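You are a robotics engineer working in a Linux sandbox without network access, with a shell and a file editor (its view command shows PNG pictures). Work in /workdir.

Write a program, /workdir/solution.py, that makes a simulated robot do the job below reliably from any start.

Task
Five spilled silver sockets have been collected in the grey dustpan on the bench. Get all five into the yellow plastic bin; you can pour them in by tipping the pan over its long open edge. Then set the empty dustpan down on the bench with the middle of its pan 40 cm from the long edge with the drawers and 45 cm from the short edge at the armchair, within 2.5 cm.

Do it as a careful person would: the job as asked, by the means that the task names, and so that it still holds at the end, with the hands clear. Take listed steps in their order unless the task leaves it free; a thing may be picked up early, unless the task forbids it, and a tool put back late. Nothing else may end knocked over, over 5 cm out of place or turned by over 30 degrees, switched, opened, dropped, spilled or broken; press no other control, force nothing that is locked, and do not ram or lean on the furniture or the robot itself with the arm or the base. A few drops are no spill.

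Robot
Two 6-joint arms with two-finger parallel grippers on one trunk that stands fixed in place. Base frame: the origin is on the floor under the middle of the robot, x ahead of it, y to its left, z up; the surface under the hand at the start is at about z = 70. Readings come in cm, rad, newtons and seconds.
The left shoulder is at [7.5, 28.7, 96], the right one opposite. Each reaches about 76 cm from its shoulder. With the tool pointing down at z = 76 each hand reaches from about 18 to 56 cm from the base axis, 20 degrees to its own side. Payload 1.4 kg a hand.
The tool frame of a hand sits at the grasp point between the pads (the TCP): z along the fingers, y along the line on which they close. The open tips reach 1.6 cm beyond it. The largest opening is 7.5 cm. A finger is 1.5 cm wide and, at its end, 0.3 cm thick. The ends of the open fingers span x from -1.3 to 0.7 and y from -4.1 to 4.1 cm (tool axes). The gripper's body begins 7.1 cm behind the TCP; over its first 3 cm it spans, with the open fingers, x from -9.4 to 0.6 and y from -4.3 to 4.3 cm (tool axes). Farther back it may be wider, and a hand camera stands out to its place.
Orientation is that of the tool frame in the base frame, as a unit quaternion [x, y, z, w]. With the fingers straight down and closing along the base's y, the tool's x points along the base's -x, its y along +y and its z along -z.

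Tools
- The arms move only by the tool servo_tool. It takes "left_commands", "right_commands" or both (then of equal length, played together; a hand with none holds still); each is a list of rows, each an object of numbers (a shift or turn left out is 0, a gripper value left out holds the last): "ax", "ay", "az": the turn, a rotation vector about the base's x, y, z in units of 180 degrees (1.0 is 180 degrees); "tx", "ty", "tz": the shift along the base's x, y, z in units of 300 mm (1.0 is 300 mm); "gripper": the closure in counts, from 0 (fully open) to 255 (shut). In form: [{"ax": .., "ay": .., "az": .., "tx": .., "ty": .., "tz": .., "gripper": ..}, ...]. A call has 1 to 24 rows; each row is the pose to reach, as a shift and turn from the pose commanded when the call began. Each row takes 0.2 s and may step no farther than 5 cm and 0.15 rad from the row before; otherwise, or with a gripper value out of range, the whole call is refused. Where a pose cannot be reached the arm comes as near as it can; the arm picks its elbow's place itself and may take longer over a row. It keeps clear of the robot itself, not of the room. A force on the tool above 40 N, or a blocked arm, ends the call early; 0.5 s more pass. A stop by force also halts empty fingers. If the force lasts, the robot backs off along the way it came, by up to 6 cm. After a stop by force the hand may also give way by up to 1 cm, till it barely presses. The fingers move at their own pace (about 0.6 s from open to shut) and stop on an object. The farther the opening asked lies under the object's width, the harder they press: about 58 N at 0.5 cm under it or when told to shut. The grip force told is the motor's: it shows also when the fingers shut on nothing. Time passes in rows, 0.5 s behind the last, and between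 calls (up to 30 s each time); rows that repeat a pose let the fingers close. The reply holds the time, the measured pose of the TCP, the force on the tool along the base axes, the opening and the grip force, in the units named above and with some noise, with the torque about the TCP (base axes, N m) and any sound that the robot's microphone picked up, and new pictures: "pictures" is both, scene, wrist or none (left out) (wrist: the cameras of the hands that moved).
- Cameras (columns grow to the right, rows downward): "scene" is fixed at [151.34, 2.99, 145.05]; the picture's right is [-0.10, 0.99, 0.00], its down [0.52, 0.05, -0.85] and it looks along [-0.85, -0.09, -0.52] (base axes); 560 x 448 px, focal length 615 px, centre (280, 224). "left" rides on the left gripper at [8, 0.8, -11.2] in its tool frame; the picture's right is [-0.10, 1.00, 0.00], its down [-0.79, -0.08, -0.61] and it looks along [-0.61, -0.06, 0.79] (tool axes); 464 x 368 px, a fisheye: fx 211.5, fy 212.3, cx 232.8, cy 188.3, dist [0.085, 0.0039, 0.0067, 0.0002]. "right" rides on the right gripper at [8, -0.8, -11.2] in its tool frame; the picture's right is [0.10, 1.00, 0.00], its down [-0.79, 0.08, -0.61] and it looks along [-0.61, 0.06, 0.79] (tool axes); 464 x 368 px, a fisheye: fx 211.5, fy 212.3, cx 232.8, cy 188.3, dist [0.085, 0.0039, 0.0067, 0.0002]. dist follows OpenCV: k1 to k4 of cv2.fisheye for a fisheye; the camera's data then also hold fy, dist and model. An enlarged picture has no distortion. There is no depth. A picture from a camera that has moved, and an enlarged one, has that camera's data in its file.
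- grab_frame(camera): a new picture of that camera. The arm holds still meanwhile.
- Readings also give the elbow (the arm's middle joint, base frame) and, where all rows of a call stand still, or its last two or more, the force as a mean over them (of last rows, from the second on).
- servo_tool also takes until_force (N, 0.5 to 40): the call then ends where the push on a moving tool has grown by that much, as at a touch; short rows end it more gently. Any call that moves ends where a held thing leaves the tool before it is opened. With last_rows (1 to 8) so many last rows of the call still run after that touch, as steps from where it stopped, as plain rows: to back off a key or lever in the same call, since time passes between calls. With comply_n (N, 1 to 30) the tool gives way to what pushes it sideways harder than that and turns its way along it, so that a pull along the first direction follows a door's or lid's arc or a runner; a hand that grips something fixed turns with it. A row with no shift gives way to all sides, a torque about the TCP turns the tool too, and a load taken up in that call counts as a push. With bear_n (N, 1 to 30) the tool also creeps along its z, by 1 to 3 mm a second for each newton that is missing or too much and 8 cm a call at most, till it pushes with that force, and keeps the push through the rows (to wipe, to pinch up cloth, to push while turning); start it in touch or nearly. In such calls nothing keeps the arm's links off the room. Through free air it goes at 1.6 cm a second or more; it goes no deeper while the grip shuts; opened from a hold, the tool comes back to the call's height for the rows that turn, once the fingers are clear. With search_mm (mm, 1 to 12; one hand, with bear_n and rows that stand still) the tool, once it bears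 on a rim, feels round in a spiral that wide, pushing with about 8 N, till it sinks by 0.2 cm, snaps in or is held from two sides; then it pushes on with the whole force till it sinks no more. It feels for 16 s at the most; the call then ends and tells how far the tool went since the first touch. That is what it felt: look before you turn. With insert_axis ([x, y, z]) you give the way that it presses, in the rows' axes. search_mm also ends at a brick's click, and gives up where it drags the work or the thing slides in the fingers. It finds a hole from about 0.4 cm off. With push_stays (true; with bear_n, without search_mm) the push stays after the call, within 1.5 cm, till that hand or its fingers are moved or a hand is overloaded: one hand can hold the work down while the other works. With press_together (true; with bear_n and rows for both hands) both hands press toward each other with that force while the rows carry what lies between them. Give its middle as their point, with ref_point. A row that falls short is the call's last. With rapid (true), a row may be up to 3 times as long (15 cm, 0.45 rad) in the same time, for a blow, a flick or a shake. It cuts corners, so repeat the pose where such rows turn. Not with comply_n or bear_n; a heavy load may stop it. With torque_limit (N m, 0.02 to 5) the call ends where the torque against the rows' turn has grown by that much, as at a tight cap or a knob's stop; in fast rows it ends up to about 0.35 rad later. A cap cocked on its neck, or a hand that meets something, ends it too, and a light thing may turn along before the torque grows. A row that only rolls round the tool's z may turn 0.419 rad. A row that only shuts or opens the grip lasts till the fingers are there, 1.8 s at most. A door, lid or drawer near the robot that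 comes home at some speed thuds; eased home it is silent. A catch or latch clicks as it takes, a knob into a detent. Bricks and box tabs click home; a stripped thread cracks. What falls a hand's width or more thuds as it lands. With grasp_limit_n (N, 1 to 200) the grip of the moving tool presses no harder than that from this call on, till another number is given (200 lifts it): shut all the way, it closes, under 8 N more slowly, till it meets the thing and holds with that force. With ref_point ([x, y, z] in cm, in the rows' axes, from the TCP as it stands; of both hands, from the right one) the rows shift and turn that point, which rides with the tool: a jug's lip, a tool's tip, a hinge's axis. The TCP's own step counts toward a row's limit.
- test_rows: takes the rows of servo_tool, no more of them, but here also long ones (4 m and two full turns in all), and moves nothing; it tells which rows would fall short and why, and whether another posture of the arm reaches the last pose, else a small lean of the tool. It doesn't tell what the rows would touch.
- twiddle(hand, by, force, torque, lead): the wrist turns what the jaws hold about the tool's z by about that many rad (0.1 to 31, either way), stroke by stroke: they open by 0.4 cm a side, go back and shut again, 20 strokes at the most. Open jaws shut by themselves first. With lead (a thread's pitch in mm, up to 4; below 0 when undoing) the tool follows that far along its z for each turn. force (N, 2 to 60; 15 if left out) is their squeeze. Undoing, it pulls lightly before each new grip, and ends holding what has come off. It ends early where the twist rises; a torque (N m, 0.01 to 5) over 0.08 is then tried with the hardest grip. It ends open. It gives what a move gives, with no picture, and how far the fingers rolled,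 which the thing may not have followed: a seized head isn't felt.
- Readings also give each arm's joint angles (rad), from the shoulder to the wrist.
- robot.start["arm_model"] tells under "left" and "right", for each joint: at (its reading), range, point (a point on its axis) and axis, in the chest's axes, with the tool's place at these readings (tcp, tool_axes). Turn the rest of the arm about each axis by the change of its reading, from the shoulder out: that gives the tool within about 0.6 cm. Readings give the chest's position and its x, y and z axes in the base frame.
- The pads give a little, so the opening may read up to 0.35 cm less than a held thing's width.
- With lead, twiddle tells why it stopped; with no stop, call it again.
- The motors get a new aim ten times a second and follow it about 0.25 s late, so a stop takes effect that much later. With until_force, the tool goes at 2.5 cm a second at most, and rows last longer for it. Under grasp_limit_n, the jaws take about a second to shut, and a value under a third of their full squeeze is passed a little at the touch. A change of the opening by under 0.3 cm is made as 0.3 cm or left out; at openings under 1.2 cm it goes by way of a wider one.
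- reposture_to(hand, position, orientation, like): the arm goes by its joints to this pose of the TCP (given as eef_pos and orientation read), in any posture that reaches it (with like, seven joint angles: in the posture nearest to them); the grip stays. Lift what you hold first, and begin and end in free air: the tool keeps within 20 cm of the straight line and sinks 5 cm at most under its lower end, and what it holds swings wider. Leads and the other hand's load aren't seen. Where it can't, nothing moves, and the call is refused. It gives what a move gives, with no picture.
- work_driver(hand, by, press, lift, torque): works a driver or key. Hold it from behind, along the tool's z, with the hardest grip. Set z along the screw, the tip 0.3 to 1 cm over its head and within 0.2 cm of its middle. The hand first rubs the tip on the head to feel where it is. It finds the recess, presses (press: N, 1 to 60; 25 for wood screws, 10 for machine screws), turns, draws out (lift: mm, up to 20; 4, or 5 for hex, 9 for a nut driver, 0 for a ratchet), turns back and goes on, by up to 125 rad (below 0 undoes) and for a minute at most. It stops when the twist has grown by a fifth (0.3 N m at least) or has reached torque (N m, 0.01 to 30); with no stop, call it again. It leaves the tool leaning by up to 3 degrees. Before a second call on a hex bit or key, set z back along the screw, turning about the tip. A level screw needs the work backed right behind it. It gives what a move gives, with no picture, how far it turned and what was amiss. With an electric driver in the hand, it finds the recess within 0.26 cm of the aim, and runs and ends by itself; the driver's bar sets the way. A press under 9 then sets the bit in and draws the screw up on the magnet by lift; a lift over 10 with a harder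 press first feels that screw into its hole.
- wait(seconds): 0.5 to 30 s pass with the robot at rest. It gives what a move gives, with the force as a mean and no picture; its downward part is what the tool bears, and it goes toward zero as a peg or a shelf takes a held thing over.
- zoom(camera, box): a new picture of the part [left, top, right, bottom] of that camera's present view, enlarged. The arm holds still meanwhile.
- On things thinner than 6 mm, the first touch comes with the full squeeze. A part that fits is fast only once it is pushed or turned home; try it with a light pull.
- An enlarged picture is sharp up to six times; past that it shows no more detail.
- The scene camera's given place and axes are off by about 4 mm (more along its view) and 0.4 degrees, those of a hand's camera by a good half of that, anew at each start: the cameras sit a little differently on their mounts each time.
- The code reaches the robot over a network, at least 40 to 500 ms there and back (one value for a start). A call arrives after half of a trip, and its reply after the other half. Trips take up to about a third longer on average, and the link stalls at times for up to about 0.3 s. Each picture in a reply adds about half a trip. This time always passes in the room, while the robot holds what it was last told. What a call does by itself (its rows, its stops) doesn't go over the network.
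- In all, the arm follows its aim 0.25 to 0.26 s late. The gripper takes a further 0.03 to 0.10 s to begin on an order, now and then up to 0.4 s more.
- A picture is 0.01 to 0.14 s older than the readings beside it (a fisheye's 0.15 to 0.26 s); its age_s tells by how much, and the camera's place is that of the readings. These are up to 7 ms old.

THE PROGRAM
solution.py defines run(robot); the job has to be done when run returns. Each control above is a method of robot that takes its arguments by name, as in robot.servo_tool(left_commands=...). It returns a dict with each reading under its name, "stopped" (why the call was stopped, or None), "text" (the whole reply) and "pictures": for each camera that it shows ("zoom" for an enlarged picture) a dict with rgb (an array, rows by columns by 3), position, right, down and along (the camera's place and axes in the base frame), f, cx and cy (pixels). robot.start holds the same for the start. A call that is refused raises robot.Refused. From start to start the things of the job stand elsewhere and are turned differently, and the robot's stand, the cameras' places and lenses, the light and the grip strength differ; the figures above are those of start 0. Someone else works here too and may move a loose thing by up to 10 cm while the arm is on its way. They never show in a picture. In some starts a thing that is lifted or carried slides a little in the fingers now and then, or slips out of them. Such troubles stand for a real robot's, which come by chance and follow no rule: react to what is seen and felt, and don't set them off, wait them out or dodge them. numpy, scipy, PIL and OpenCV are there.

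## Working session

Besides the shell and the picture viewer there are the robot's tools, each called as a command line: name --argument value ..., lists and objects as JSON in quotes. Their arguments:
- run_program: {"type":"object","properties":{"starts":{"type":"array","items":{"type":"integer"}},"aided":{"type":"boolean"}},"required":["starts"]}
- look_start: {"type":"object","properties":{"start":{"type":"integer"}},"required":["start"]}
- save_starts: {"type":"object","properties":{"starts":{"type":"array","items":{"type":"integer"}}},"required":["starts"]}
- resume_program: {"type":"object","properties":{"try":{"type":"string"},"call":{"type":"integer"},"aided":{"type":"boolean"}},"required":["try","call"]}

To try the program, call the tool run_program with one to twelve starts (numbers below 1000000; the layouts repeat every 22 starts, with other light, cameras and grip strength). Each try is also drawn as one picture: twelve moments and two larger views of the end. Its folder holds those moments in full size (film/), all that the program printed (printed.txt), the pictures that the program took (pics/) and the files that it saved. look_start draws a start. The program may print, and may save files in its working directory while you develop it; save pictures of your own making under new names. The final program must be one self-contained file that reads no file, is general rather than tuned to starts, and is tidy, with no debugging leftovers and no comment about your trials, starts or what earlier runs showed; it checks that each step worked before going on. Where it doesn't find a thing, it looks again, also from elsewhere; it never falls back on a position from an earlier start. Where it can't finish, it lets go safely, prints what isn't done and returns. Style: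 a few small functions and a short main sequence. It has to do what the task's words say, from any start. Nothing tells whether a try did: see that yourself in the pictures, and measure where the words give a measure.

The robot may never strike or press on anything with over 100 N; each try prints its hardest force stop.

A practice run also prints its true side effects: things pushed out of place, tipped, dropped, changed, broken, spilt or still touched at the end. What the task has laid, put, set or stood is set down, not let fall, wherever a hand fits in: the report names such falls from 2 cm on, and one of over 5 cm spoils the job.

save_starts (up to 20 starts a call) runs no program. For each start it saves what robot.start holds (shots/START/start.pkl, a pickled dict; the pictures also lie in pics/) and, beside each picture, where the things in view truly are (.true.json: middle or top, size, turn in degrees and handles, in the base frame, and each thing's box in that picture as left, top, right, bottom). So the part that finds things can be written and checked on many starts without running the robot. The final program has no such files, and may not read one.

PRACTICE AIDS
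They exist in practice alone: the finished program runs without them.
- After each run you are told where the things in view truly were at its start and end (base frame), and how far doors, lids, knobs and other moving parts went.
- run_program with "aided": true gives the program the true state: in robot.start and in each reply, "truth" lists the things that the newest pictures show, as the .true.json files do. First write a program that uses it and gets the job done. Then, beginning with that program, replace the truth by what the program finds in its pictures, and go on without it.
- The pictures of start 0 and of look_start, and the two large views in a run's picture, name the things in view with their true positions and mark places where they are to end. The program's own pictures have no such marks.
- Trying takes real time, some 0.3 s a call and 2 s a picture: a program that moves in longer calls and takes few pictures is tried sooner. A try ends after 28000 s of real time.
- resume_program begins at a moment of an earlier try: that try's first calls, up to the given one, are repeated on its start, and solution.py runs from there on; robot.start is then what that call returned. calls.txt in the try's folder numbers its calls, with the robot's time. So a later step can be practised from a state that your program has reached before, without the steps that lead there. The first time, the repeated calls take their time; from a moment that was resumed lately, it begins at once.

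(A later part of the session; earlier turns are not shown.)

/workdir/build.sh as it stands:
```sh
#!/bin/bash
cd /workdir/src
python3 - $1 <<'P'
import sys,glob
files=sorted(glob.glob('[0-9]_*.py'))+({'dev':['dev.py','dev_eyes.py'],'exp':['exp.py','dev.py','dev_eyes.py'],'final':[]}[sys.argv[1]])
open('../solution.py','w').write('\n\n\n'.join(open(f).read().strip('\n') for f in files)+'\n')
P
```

resume_program --try "032_start49505" --call 108 --aided true

```text
start 49505: the program ran to its end; ended at 160 s after 4 calls; force stops 0; side effects: none; picture: runs/034_start49505/film.png
truly, at the start (base frame, cm): 19 mm socket middle [43.1, 3.6, 71.8], turned -45.0 degrees; parts bin middle [65.3, -24.4, 76.2], turned -122.0 degrees; 17 mm socket middle [48.8, 3.6, 71.8], turned -45.0 degrees; 13 mm socket middle [43.1, 9.2, 71.7], turned -45.0 degrees; 10 mm socket middle [43.1, -2.1, 71.8], turned -45.0 degrees; 8 mm socket middle [37.5, 3.6, 71.7], turned -45.0 degrees; dustpan middle [40.5, 6.2, 73.2], turned -45.0 degrees; repair bench top top [82.7, 7.8, 70.0], turned -45.0 degrees; lever paddle middle [22.0, 29.1, 70.7], turned -45.0 degrees; worn castor middle [57.6, 33.1, 122.9], turned -45.0 degrees; steel parts dish middle [7.1, 28.3, 72.1], turned -45.0 degrees; worn castor wheel middle [57.9, 32.9, 124.5], turned to -0.0 degrees (shut 0.0, open 360.0); tool drawer middle [21.4, 23.4, 59.1], slid to 0.0 (shut 0.0, open 33.0)
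truly, at the end (base frame, cm): 19 mm socket middle [70.2, -31.8, 71.5], turned 38.0 degrees; parts bin middle [65.3, -24.4, 76.2], turned -122.0 degrees; 17 mm socket middle [73.1, -30.0, 71.4], turned 140.0 degrees; 13 mm socket middle [75.6, -24.5, 71.2], turned -87.0 degrees; 10 mm socket middle [69.3, -33.4, 71.8], turned 7.0 degrees; 8 mm socket middle [68.1, -26.3, 71.3], turned 94.0 degrees; dustpan middle [62.3, 15.6, 73.2], turned -45.0 degrees; repair bench top top [82.7, 7.8, 70.0], turned -45.0 degrees; worn castor middle [57.6, 33.1, 122.9], turned -45.0 degrees; lever paddle middle [22.0, 29.1, 70.7], turned -45.0 degrees; worn castor wheel middle [57.9, 32.9, 124.5], turned to -0.0 degrees (shut 0.0, open 360.0); steel parts dish middle [7.1, 28.3, 72.1], turned -45.0 degrees; spray bottle trigger middle [89.1, -26.3, 92.5], turned to -0.0 degrees (shut 0.0, open 20.0)
truly, parts that move: worn castor wheel turns from 0 (shut) to 360 (open) degrees: -0 at the start, -0 to -0 on the way, -0 at the end; tool drawer slides from 0 (shut) to 330 (open) mm: 0 at the start, 0 to 0 on the way, 0 at the end; parts drawer slides from 0 (shut) to 330 (open) mm: 0 at the start, 0 to 0 on the way, 0 at the end; spray bottle trigger turns from 0 (shut) to 20 (open) degrees: -0 at the start, -0 to -0 on the way, -0 at the end
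SEEN 5 IN BIN 5
```

resume_program --try "032_start47303" --call 125 --aided true

```text
start 47303: the program ran to its end; ended at 173 s after 4 calls; force stops 0; side effects: none; picture: runs/035_start47303/film.png
truly, at the start (base frame, cm): 19 mm socket middle [43.1, 3.5, 71.8], turned -45.0 degrees; parts bin middle [58.1, -20.4, 76.2], turned 142.0 degrees; 17 mm socket middle [48.8, 3.5, 71.8], turned -45.0 degrees; 13 mm socket middle [43.1, 9.2, 71.7], turned -45.0 degrees; 10 mm socket middle [43.1, -2.1, 71.8], turned -45.0 degrees; 8 mm socket middle [37.5, 3.5, 71.7], turned -45.0 degrees; dustpan middle [40.5, 6.2, 73.2], turned -45.0 degrees; repair bench top top [82.7, 7.8, 70.0], turned -45.0 degrees; lever paddle middle [22.0, 29.1, 70.7], turned -45.0 degrees; worn castor middle [57.6, 33.1, 122.9], turned -45.0 degrees; worn castor wheel middle [57.9, 32.8, 124.5], turned to -0.0 degrees (shut 0.0, open 360.0); steel parts dish middle [7.1, 28.3, 72.1], turned -45.0 degrees; tool drawer middle [21.4, 23.4, 59.1], slid to 0.0 (shut 0.0, open 33.0)
truly, at the end (base frame, cm): 19 mm socket middle [64.9, -17.6, 71.5], turned 34.0 degrees; parts bin middle [58.1, -20.5, 76.2], turned 142.0 degrees; 17 mm socket middle [60.6, -25.7, 71.4], turned 92.0 degrees; 13 mm socket middle [61.3, -18.6, 71.3], turned -53.0 degrees; 10 mm socket middle [56.6, -29.8, 71.3], turned 122.0 degrees; 8 mm socket middle [65.1, -21.1, 71.2], turned -48.0 degrees; dustpan middle [61.8, 14.4, 73.2], turned -31.0 degrees; repair bench top top [82.7, 7.8, 70.0], turned -45.0 degrees; lever paddle middle [22.0, 29.1, 70.7], turned -45.0 degrees; worn castor middle [57.6, 33.1, 122.9], turned -45.0 degrees; worn castor wheel middle [57.9, 32.8,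 124.5], turned to -0.0 degrees (shut 0.0, open 360.0); steel parts dish middle [7.1, 28.3, 72.1], turned -45.0 degrees; sponge middle [10.6, 46.0, 71.6]
truly, parts that move: worn castor wheel turns from 0 (shut) to 360 (open) degrees: -0 at the start, -0 to -0 on the way, -0 at the end; tool drawer slides from 0 (shut) to 330 (open) mm: 0 at the start, 0 to 0 on the way, 0 at the end; parts drawer slides from 0 (shut) to 330 (open) mm: 0 at the start, 0 to 0 on the way, 0 at the end; gas lift socket turns from 0 (shut) to 12 (open) degrees: -0 at the start, -0 to -0 on the way, -0 at the end; spare castor wheel turns from 0 (shut) to 360 (open) degrees: -0 at the start, -0 to -0 on the way, -0 at the end
SEEN 5 IN BIN 5
```

resume_program --try "033_start57212" --call 73 --aided true

```text
start 57212: the program ran to its end; ended at 109 s after 4 calls; force stops 0; side effects: none; picture: runs/036_start57212/film.png
truly, at the start (base frame, cm): 19 mm socket middle [39.6, 7.1, 71.8], turned -45.0 degrees; parts bin middle [57.9, -24.1, 76.2], turned 49.0 degrees; 17 mm socket middle [45.2, 7.1, 71.8], turned -45.0 degrees; 13 mm socket middle [39.6, 12.7, 71.7], turned -45.0 degrees; 10 mm socket middle [39.6, 1.4, 71.8], turned -45.0 degrees; 8 mm socket middle [33.9, 7.1, 71.7], turned -45.0 degrees; dustpan middle [36.9, 9.7, 73.2], turned -45.0 degrees; repair bench top top [79.2, 11.3, 70.0], turned -45.0 degrees; lever paddle middle [18.5, 32.6, 70.7], turned -45.0 degrees; worn castor middle [54.1, 36.6, 122.9], turned -45.0 degrees; worn castor wheel middle [54.3, 36.4, 124.5], turned to -0.0 degrees (shut 0.0, open 360.0); steel parts dish middle [3.5, 31.8, 72.1], turned -45.0 degrees
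truly, at the end (base frame, cm): 19 mm socket middle [64.6, -30.7, 71.5], turned 70.0 degrees; parts bin middle [57.9, -24.2, 76.2], turned 49.0 degrees; 17 mm socket middle [61.6, -33.2, 71.4], turned -62.0 degrees; 13 mm socket middle [67.2, -28.8, 71.8], turned 57.0 degrees; 10 mm socket middle [61.8, -27.8, 71.2], turned 3.0 degrees; 8 mm socket middle [64.3, -26.7, 71.2], turned 66.0 degrees; dustpan middle [58.9, 17.1, 73.2], turned -26.0 degrees; repair bench top top [79.2, 11.3, 70.0], turned -45.0 degrees; worn castor middle [54.1, 36.6, 122.9], turned -45.0 degrees; worn castor wheel middle [54.3, 36.4, 124.5], turned to -0.0 degrees (shut 0.0, open 360.0); lever paddle middle [18.5, 32.6, 70.7], turned -45.0 degrees; spray bottle trigger middle [85.6, -22.8, 92.5], turned to -0.0 degrees (shut 0.0, open 20.0); steel parts dish middle [3.5, 31.8, 72.1], turned -45.0 degrees
truly, parts that move: worn castor wheel turns from 0 (shut) to 360 (open) degrees: -0 at the start, -0 to -0 on the way, -0 at the end; tool drawer slides from 0 (shut) to 330 (open) mm: 0 at the start, 0 to 0 on the way, 0 at the end; parts drawer slides from 0 (shut) to 330 (open) mm: 0 at the start, 0 to 0 on the way, 0 at the end; spray bottle trigger turns from 0 (shut) to 20 (open) degrees: -0 at the start, -0 to -0 on the way, -0 at the end
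SEEN 5 IN BIN 5
```

resume_program --try "033_start58313" --call 108 --aided true

```text
start 58313: the program ran to its end; ended at 140 s after 4 calls; force stops 0; side effects: none; picture: runs/037_start58313/film.png
truly, at the start (base frame, cm): 19 mm socket middle [46.7, 0.0, 71.8], turned -45.0 degrees; parts bin middle [66.1, -30.0, 76.2], turned 128.0 degrees; 17 mm socket middle [52.3, 0.0, 71.8], turned -45.0 degrees; 13 mm socket middle [46.7, 5.7, 71.7], turned -45.0 degrees; 10 mm socket middle [46.7, -5.6, 71.8], turned -45.0 degrees; 8 mm socket middle [41.0, 0.0, 71.7], turned -45.0 degrees; dustpan middle [44.0, 2.7, 73.2], turned -45.0 degrees; repair bench top top [86.3, 4.3, 70.0], turned -45.0 degrees; lever paddle middle [25.6, 25.6, 70.7], turned -45.0 degrees; steel parts dish middle [10.6, 24.8, 72.1], turned -45.0 degrees; tool drawer middle [25.0, 19.9, 59.1], slid to 0.0 (shut 0.0, open 33.0)
truly, at the end (base frame, cm): 19 mm socket middle [60.5, -27.7, 71.5], turned 92.0 degrees; parts bin middle [66.2, -30.1, 76.2], turned 128.0 degrees; 17 mm socket middle [62.7, -40.0, 71.4], turned -67.0 degrees; 13 mm socket middle [67.5, -35.2, 71.8], turned -25.0 degrees; 10 mm socket middle [69.2, -25.0, 71.2], turned 63.0 degrees; 8 mm socket middle [69.6, -34.2, 71.2], turned -29.0 degrees; dustpan middle [66.9, 10.6, 73.2], turned -45.0 degrees; repair bench top top [86.3, 4.3, 70.0], turned -45.0 degrees; lever paddle middle [25.6, 25.6, 70.7], turned -45.0 degrees; steel parts dish middle [10.6, 24.8, 72.1], turned -45.0 degrees; worn castor middle [61.2, 29.6, 122.9], turned -45.0 degrees; worn castor wheel middle [61.4, 29.3, 124.5], turned to -0.0 degrees (shut 0.0, open 360.0); sponge middle [14.1, 42.4, 71.6]
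truly, parts that move: tool drawer slides from 0 (shut) to 330 (open) mm: 0 at the start, 0 to 0 on the way, 0 at the end; worn castor wheel turns from 0 (shut) to 360 (open) degrees: -0 at the start, -0 to -0 on the way, -0 at the end; parts drawer slides from 0 (shut) to 330 (open) mm: 0 at the start, 0 to 0 on the way, 0 at the end; spray bottle trigger turns from 0 (shut) to 20 (open) degrees: -0 at the start, -0 to -0 on the way, -0 at the end; gas lift socket turns from 0 (shut) to 12 (open) degrees: -0 at the start, -0 to -0 on the way, -0 at the end
SEEN 5 IN BIN 5
```

resume_program --try "033_start66020" --call 108 --aided true

```text
start 66020: the program ran to its end; ended at 137 s after 4 calls; force stops 0; side effects: none; picture: runs/038_start66020/film.png
truly, at the start (base frame, cm): 19 mm socket middle [43.1, 3.6, 71.8], turned -45.0 degrees; parts bin middle [62.4, -20.2, 76.2], turned -153.0 degrees; 17 mm socket middle [48.8, 3.6, 71.8], turned -45.0 degrees; 13 mm socket middle [43.1, 9.2, 71.7], turned -45.0 degrees; 10 mm socket middle [43.1, -2.1, 71.8], turned -45.0 degrees; 8 mm socket middle [37.5, 3.6, 71.7], turned -45.0 degrees; dustpan middle [40.5, 6.2, 73.2], turned -45.0 degrees; repair bench top top [82.7, 7.8, 70.0], turned -45.0 degrees; lever paddle middle [22.0, 29.1, 70.7], turned -45.0 degrees; tool drawer middle [21.4, 23.4, 59.1], slid to 0.0 (shut 0.0, open 33.0)
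truly, at the end (base frame, cm): 19 mm socket middle [68.4, -23.7, 71.5], turned 119.0 degrees; parts bin middle [62.5, -20.2, 76.2], turned -153.0 degrees; 17 mm socket middle [70.6, -27.4, 71.8], turned -32.0 degrees; 13 mm socket middle [70.3, -25.5, 71.2], turned -100.0 degrees; 10 mm socket middle [70.1, -27.3, 74.0], turned 27.0 degrees; 8 mm socket middle [61.4, -24.9, 71.2], turned -33.0 degrees; dustpan middle [66.1, 16.1, 73.2], turned -71.0 degrees; repair bench top top [82.7, 7.8, 70.0], turned -45.0 degrees; lever paddle middle [22.0, 29.1, 70.7], turned -45.0 degrees; worn castor middle [57.6, 33.1, 122.9], turned -45.0 degrees; worn castor wheel middle [57.9, 32.9, 124.5], turned to -0.0 degrees (shut 0.0, open 360.0); sponge middle [10.6, 46.0, 71.6]
truly, parts that move: tool drawer slides from 0 (shut) to 330 (open) mm: 0 at the start, 0 to 0 on the way, 0 at the end; worn castor wheel turns from 0 (shut) to 360 (open) degrees: -0 at the start, -0 to -0 on the way, -0 at the end; parts drawer slides from 0 (shut) to 330 (open) mm: 0 at the start, 0 to 0 on the way, 0 at the end; spray bottle trigger turns from 0 (shut) to 20 (open) degrees: -0 at the start, -0 to -0 on the way, -0 at the end
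SEEN 5 IN BIN 5
```

resume_program --try "033_start67121" --call 108 --aided true

```text
start 67121: the program ran to its end; ended at 148 s after 4 calls; force stops 0; side effects: none; picture: runs/039_start67121/film.png
truly, at the start (base frame, cm): 19 mm socket middle [43.1, 3.6, 71.8], turned -45.0 degrees; parts bin middle [61.7, -21.9, 76.2], turned 124.0 degrees; 17 mm socket middle [48.8, 3.6, 71.8], turned -45.0 degrees; 13 mm socket middle [43.1, 9.2, 71.7], turned -45.0 degrees; 10 mm socket middle [43.1, -2.1, 71.8], turned -45.0 degrees; 8 mm socket middle [37.5, 3.6, 71.7], turned -45.0 degrees; dustpan middle [40.5, 6.2, 73.2], turned -45.0 degrees; repair bench top top [82.7, 7.8, 70.0], turned -45.0 degrees; lever paddle middle [22.0, 29.1, 70.7], turned -45.0 degrees; castor middle [28.4, 48.3, 122.9], turned -45.0 degrees; third castor wheel middle [28.7, 48.0, 124.5], turned to -0.0 degrees (shut 0.0, open 360.0); worn castor middle [57.6, 33.1, 122.9], turned -45.0 degrees; worn castor wheel middle [57.9, 32.9, 124.5], turned to -0.0 degrees (shut 0.0, open 360.0); tool drawer middle [21.4, 23.4, 59.1], slid to 0.0 (shut 0.0, open 33.0)
truly, at the end (base frame, cm): 19 mm socket middle [55.8, -30.4, 71.5], turned -126.0 degrees; parts bin middle [61.8, -22.0, 76.2], turned 124.0 degrees; 17 mm socket middle [71.8, -20.1, 71.4], turned 59.0 degrees; 13 mm socket middle [63.3, -20.1, 71.2], turned -153.0 degrees; 10 mm socket middle [69.1, -20.4, 71.2], turned -4.0 degrees; 8 mm socket middle [66.0, -25.5, 71.8], turned -11.0 degrees; dustpan middle [63.2, 15.4, 73.2], turned -46.0 degrees; repair bench top top [82.7, 7.8, 70.0], turned -45.0 degrees; castor middle [28.4, 48.3, 122.9], turned -45.0 degrees; third castor wheel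 middle [28.7, 48.0, 124.5], turned to -0.0 degrees (shut 0.0, open 360.0); worn castor middle [57.6, 33.1, 122.9], turned -45.0 degrees; worn castor wheel middle [57.9, 32.9, 124.5], turned to -0.0 degrees (shut 0.0, open 360.0); lever paddle middle [22.0, 29.1, 70.7], turned -45.0 degrees; spray bottle trigger middle [89.1, -26.3, 92.5], turned to -0.0 degrees (shut 0.0, open 20.0)
truly, parts that move: third castor wheel turns from 0 (shut) to 360 (open) degrees: -0 at the start, -0 to -0 on the way, -0 at the end; worn castor wheel turns from 0 (shut) to 360 (open) degrees: -0 at the start, -0 to -0 on the way, -0 at the end; tool drawer slides from 0 (shut) to 330 (open) mm: 0 at the start, 0 to 0 on the way, 0 at the end; parts drawer slides from 0 (shut) to 330 (open) mm: 0 at the start, 0 to 0 on the way, 0 at the end; spray bottle trigger turns from 0 (shut) to 20 (open) degrees: -0 at the start, -0 to -0 on the way, -0 at the end
SEEN 5 IN BIN 5
```

```bash
cd /workdir && ./build.sh final && cmp solution.py runs/033_start67121/solution.py && cmp solution.py sol_v2.py && echo "solution.py is the tested file"
```

```text
solution.py is the tested file
```

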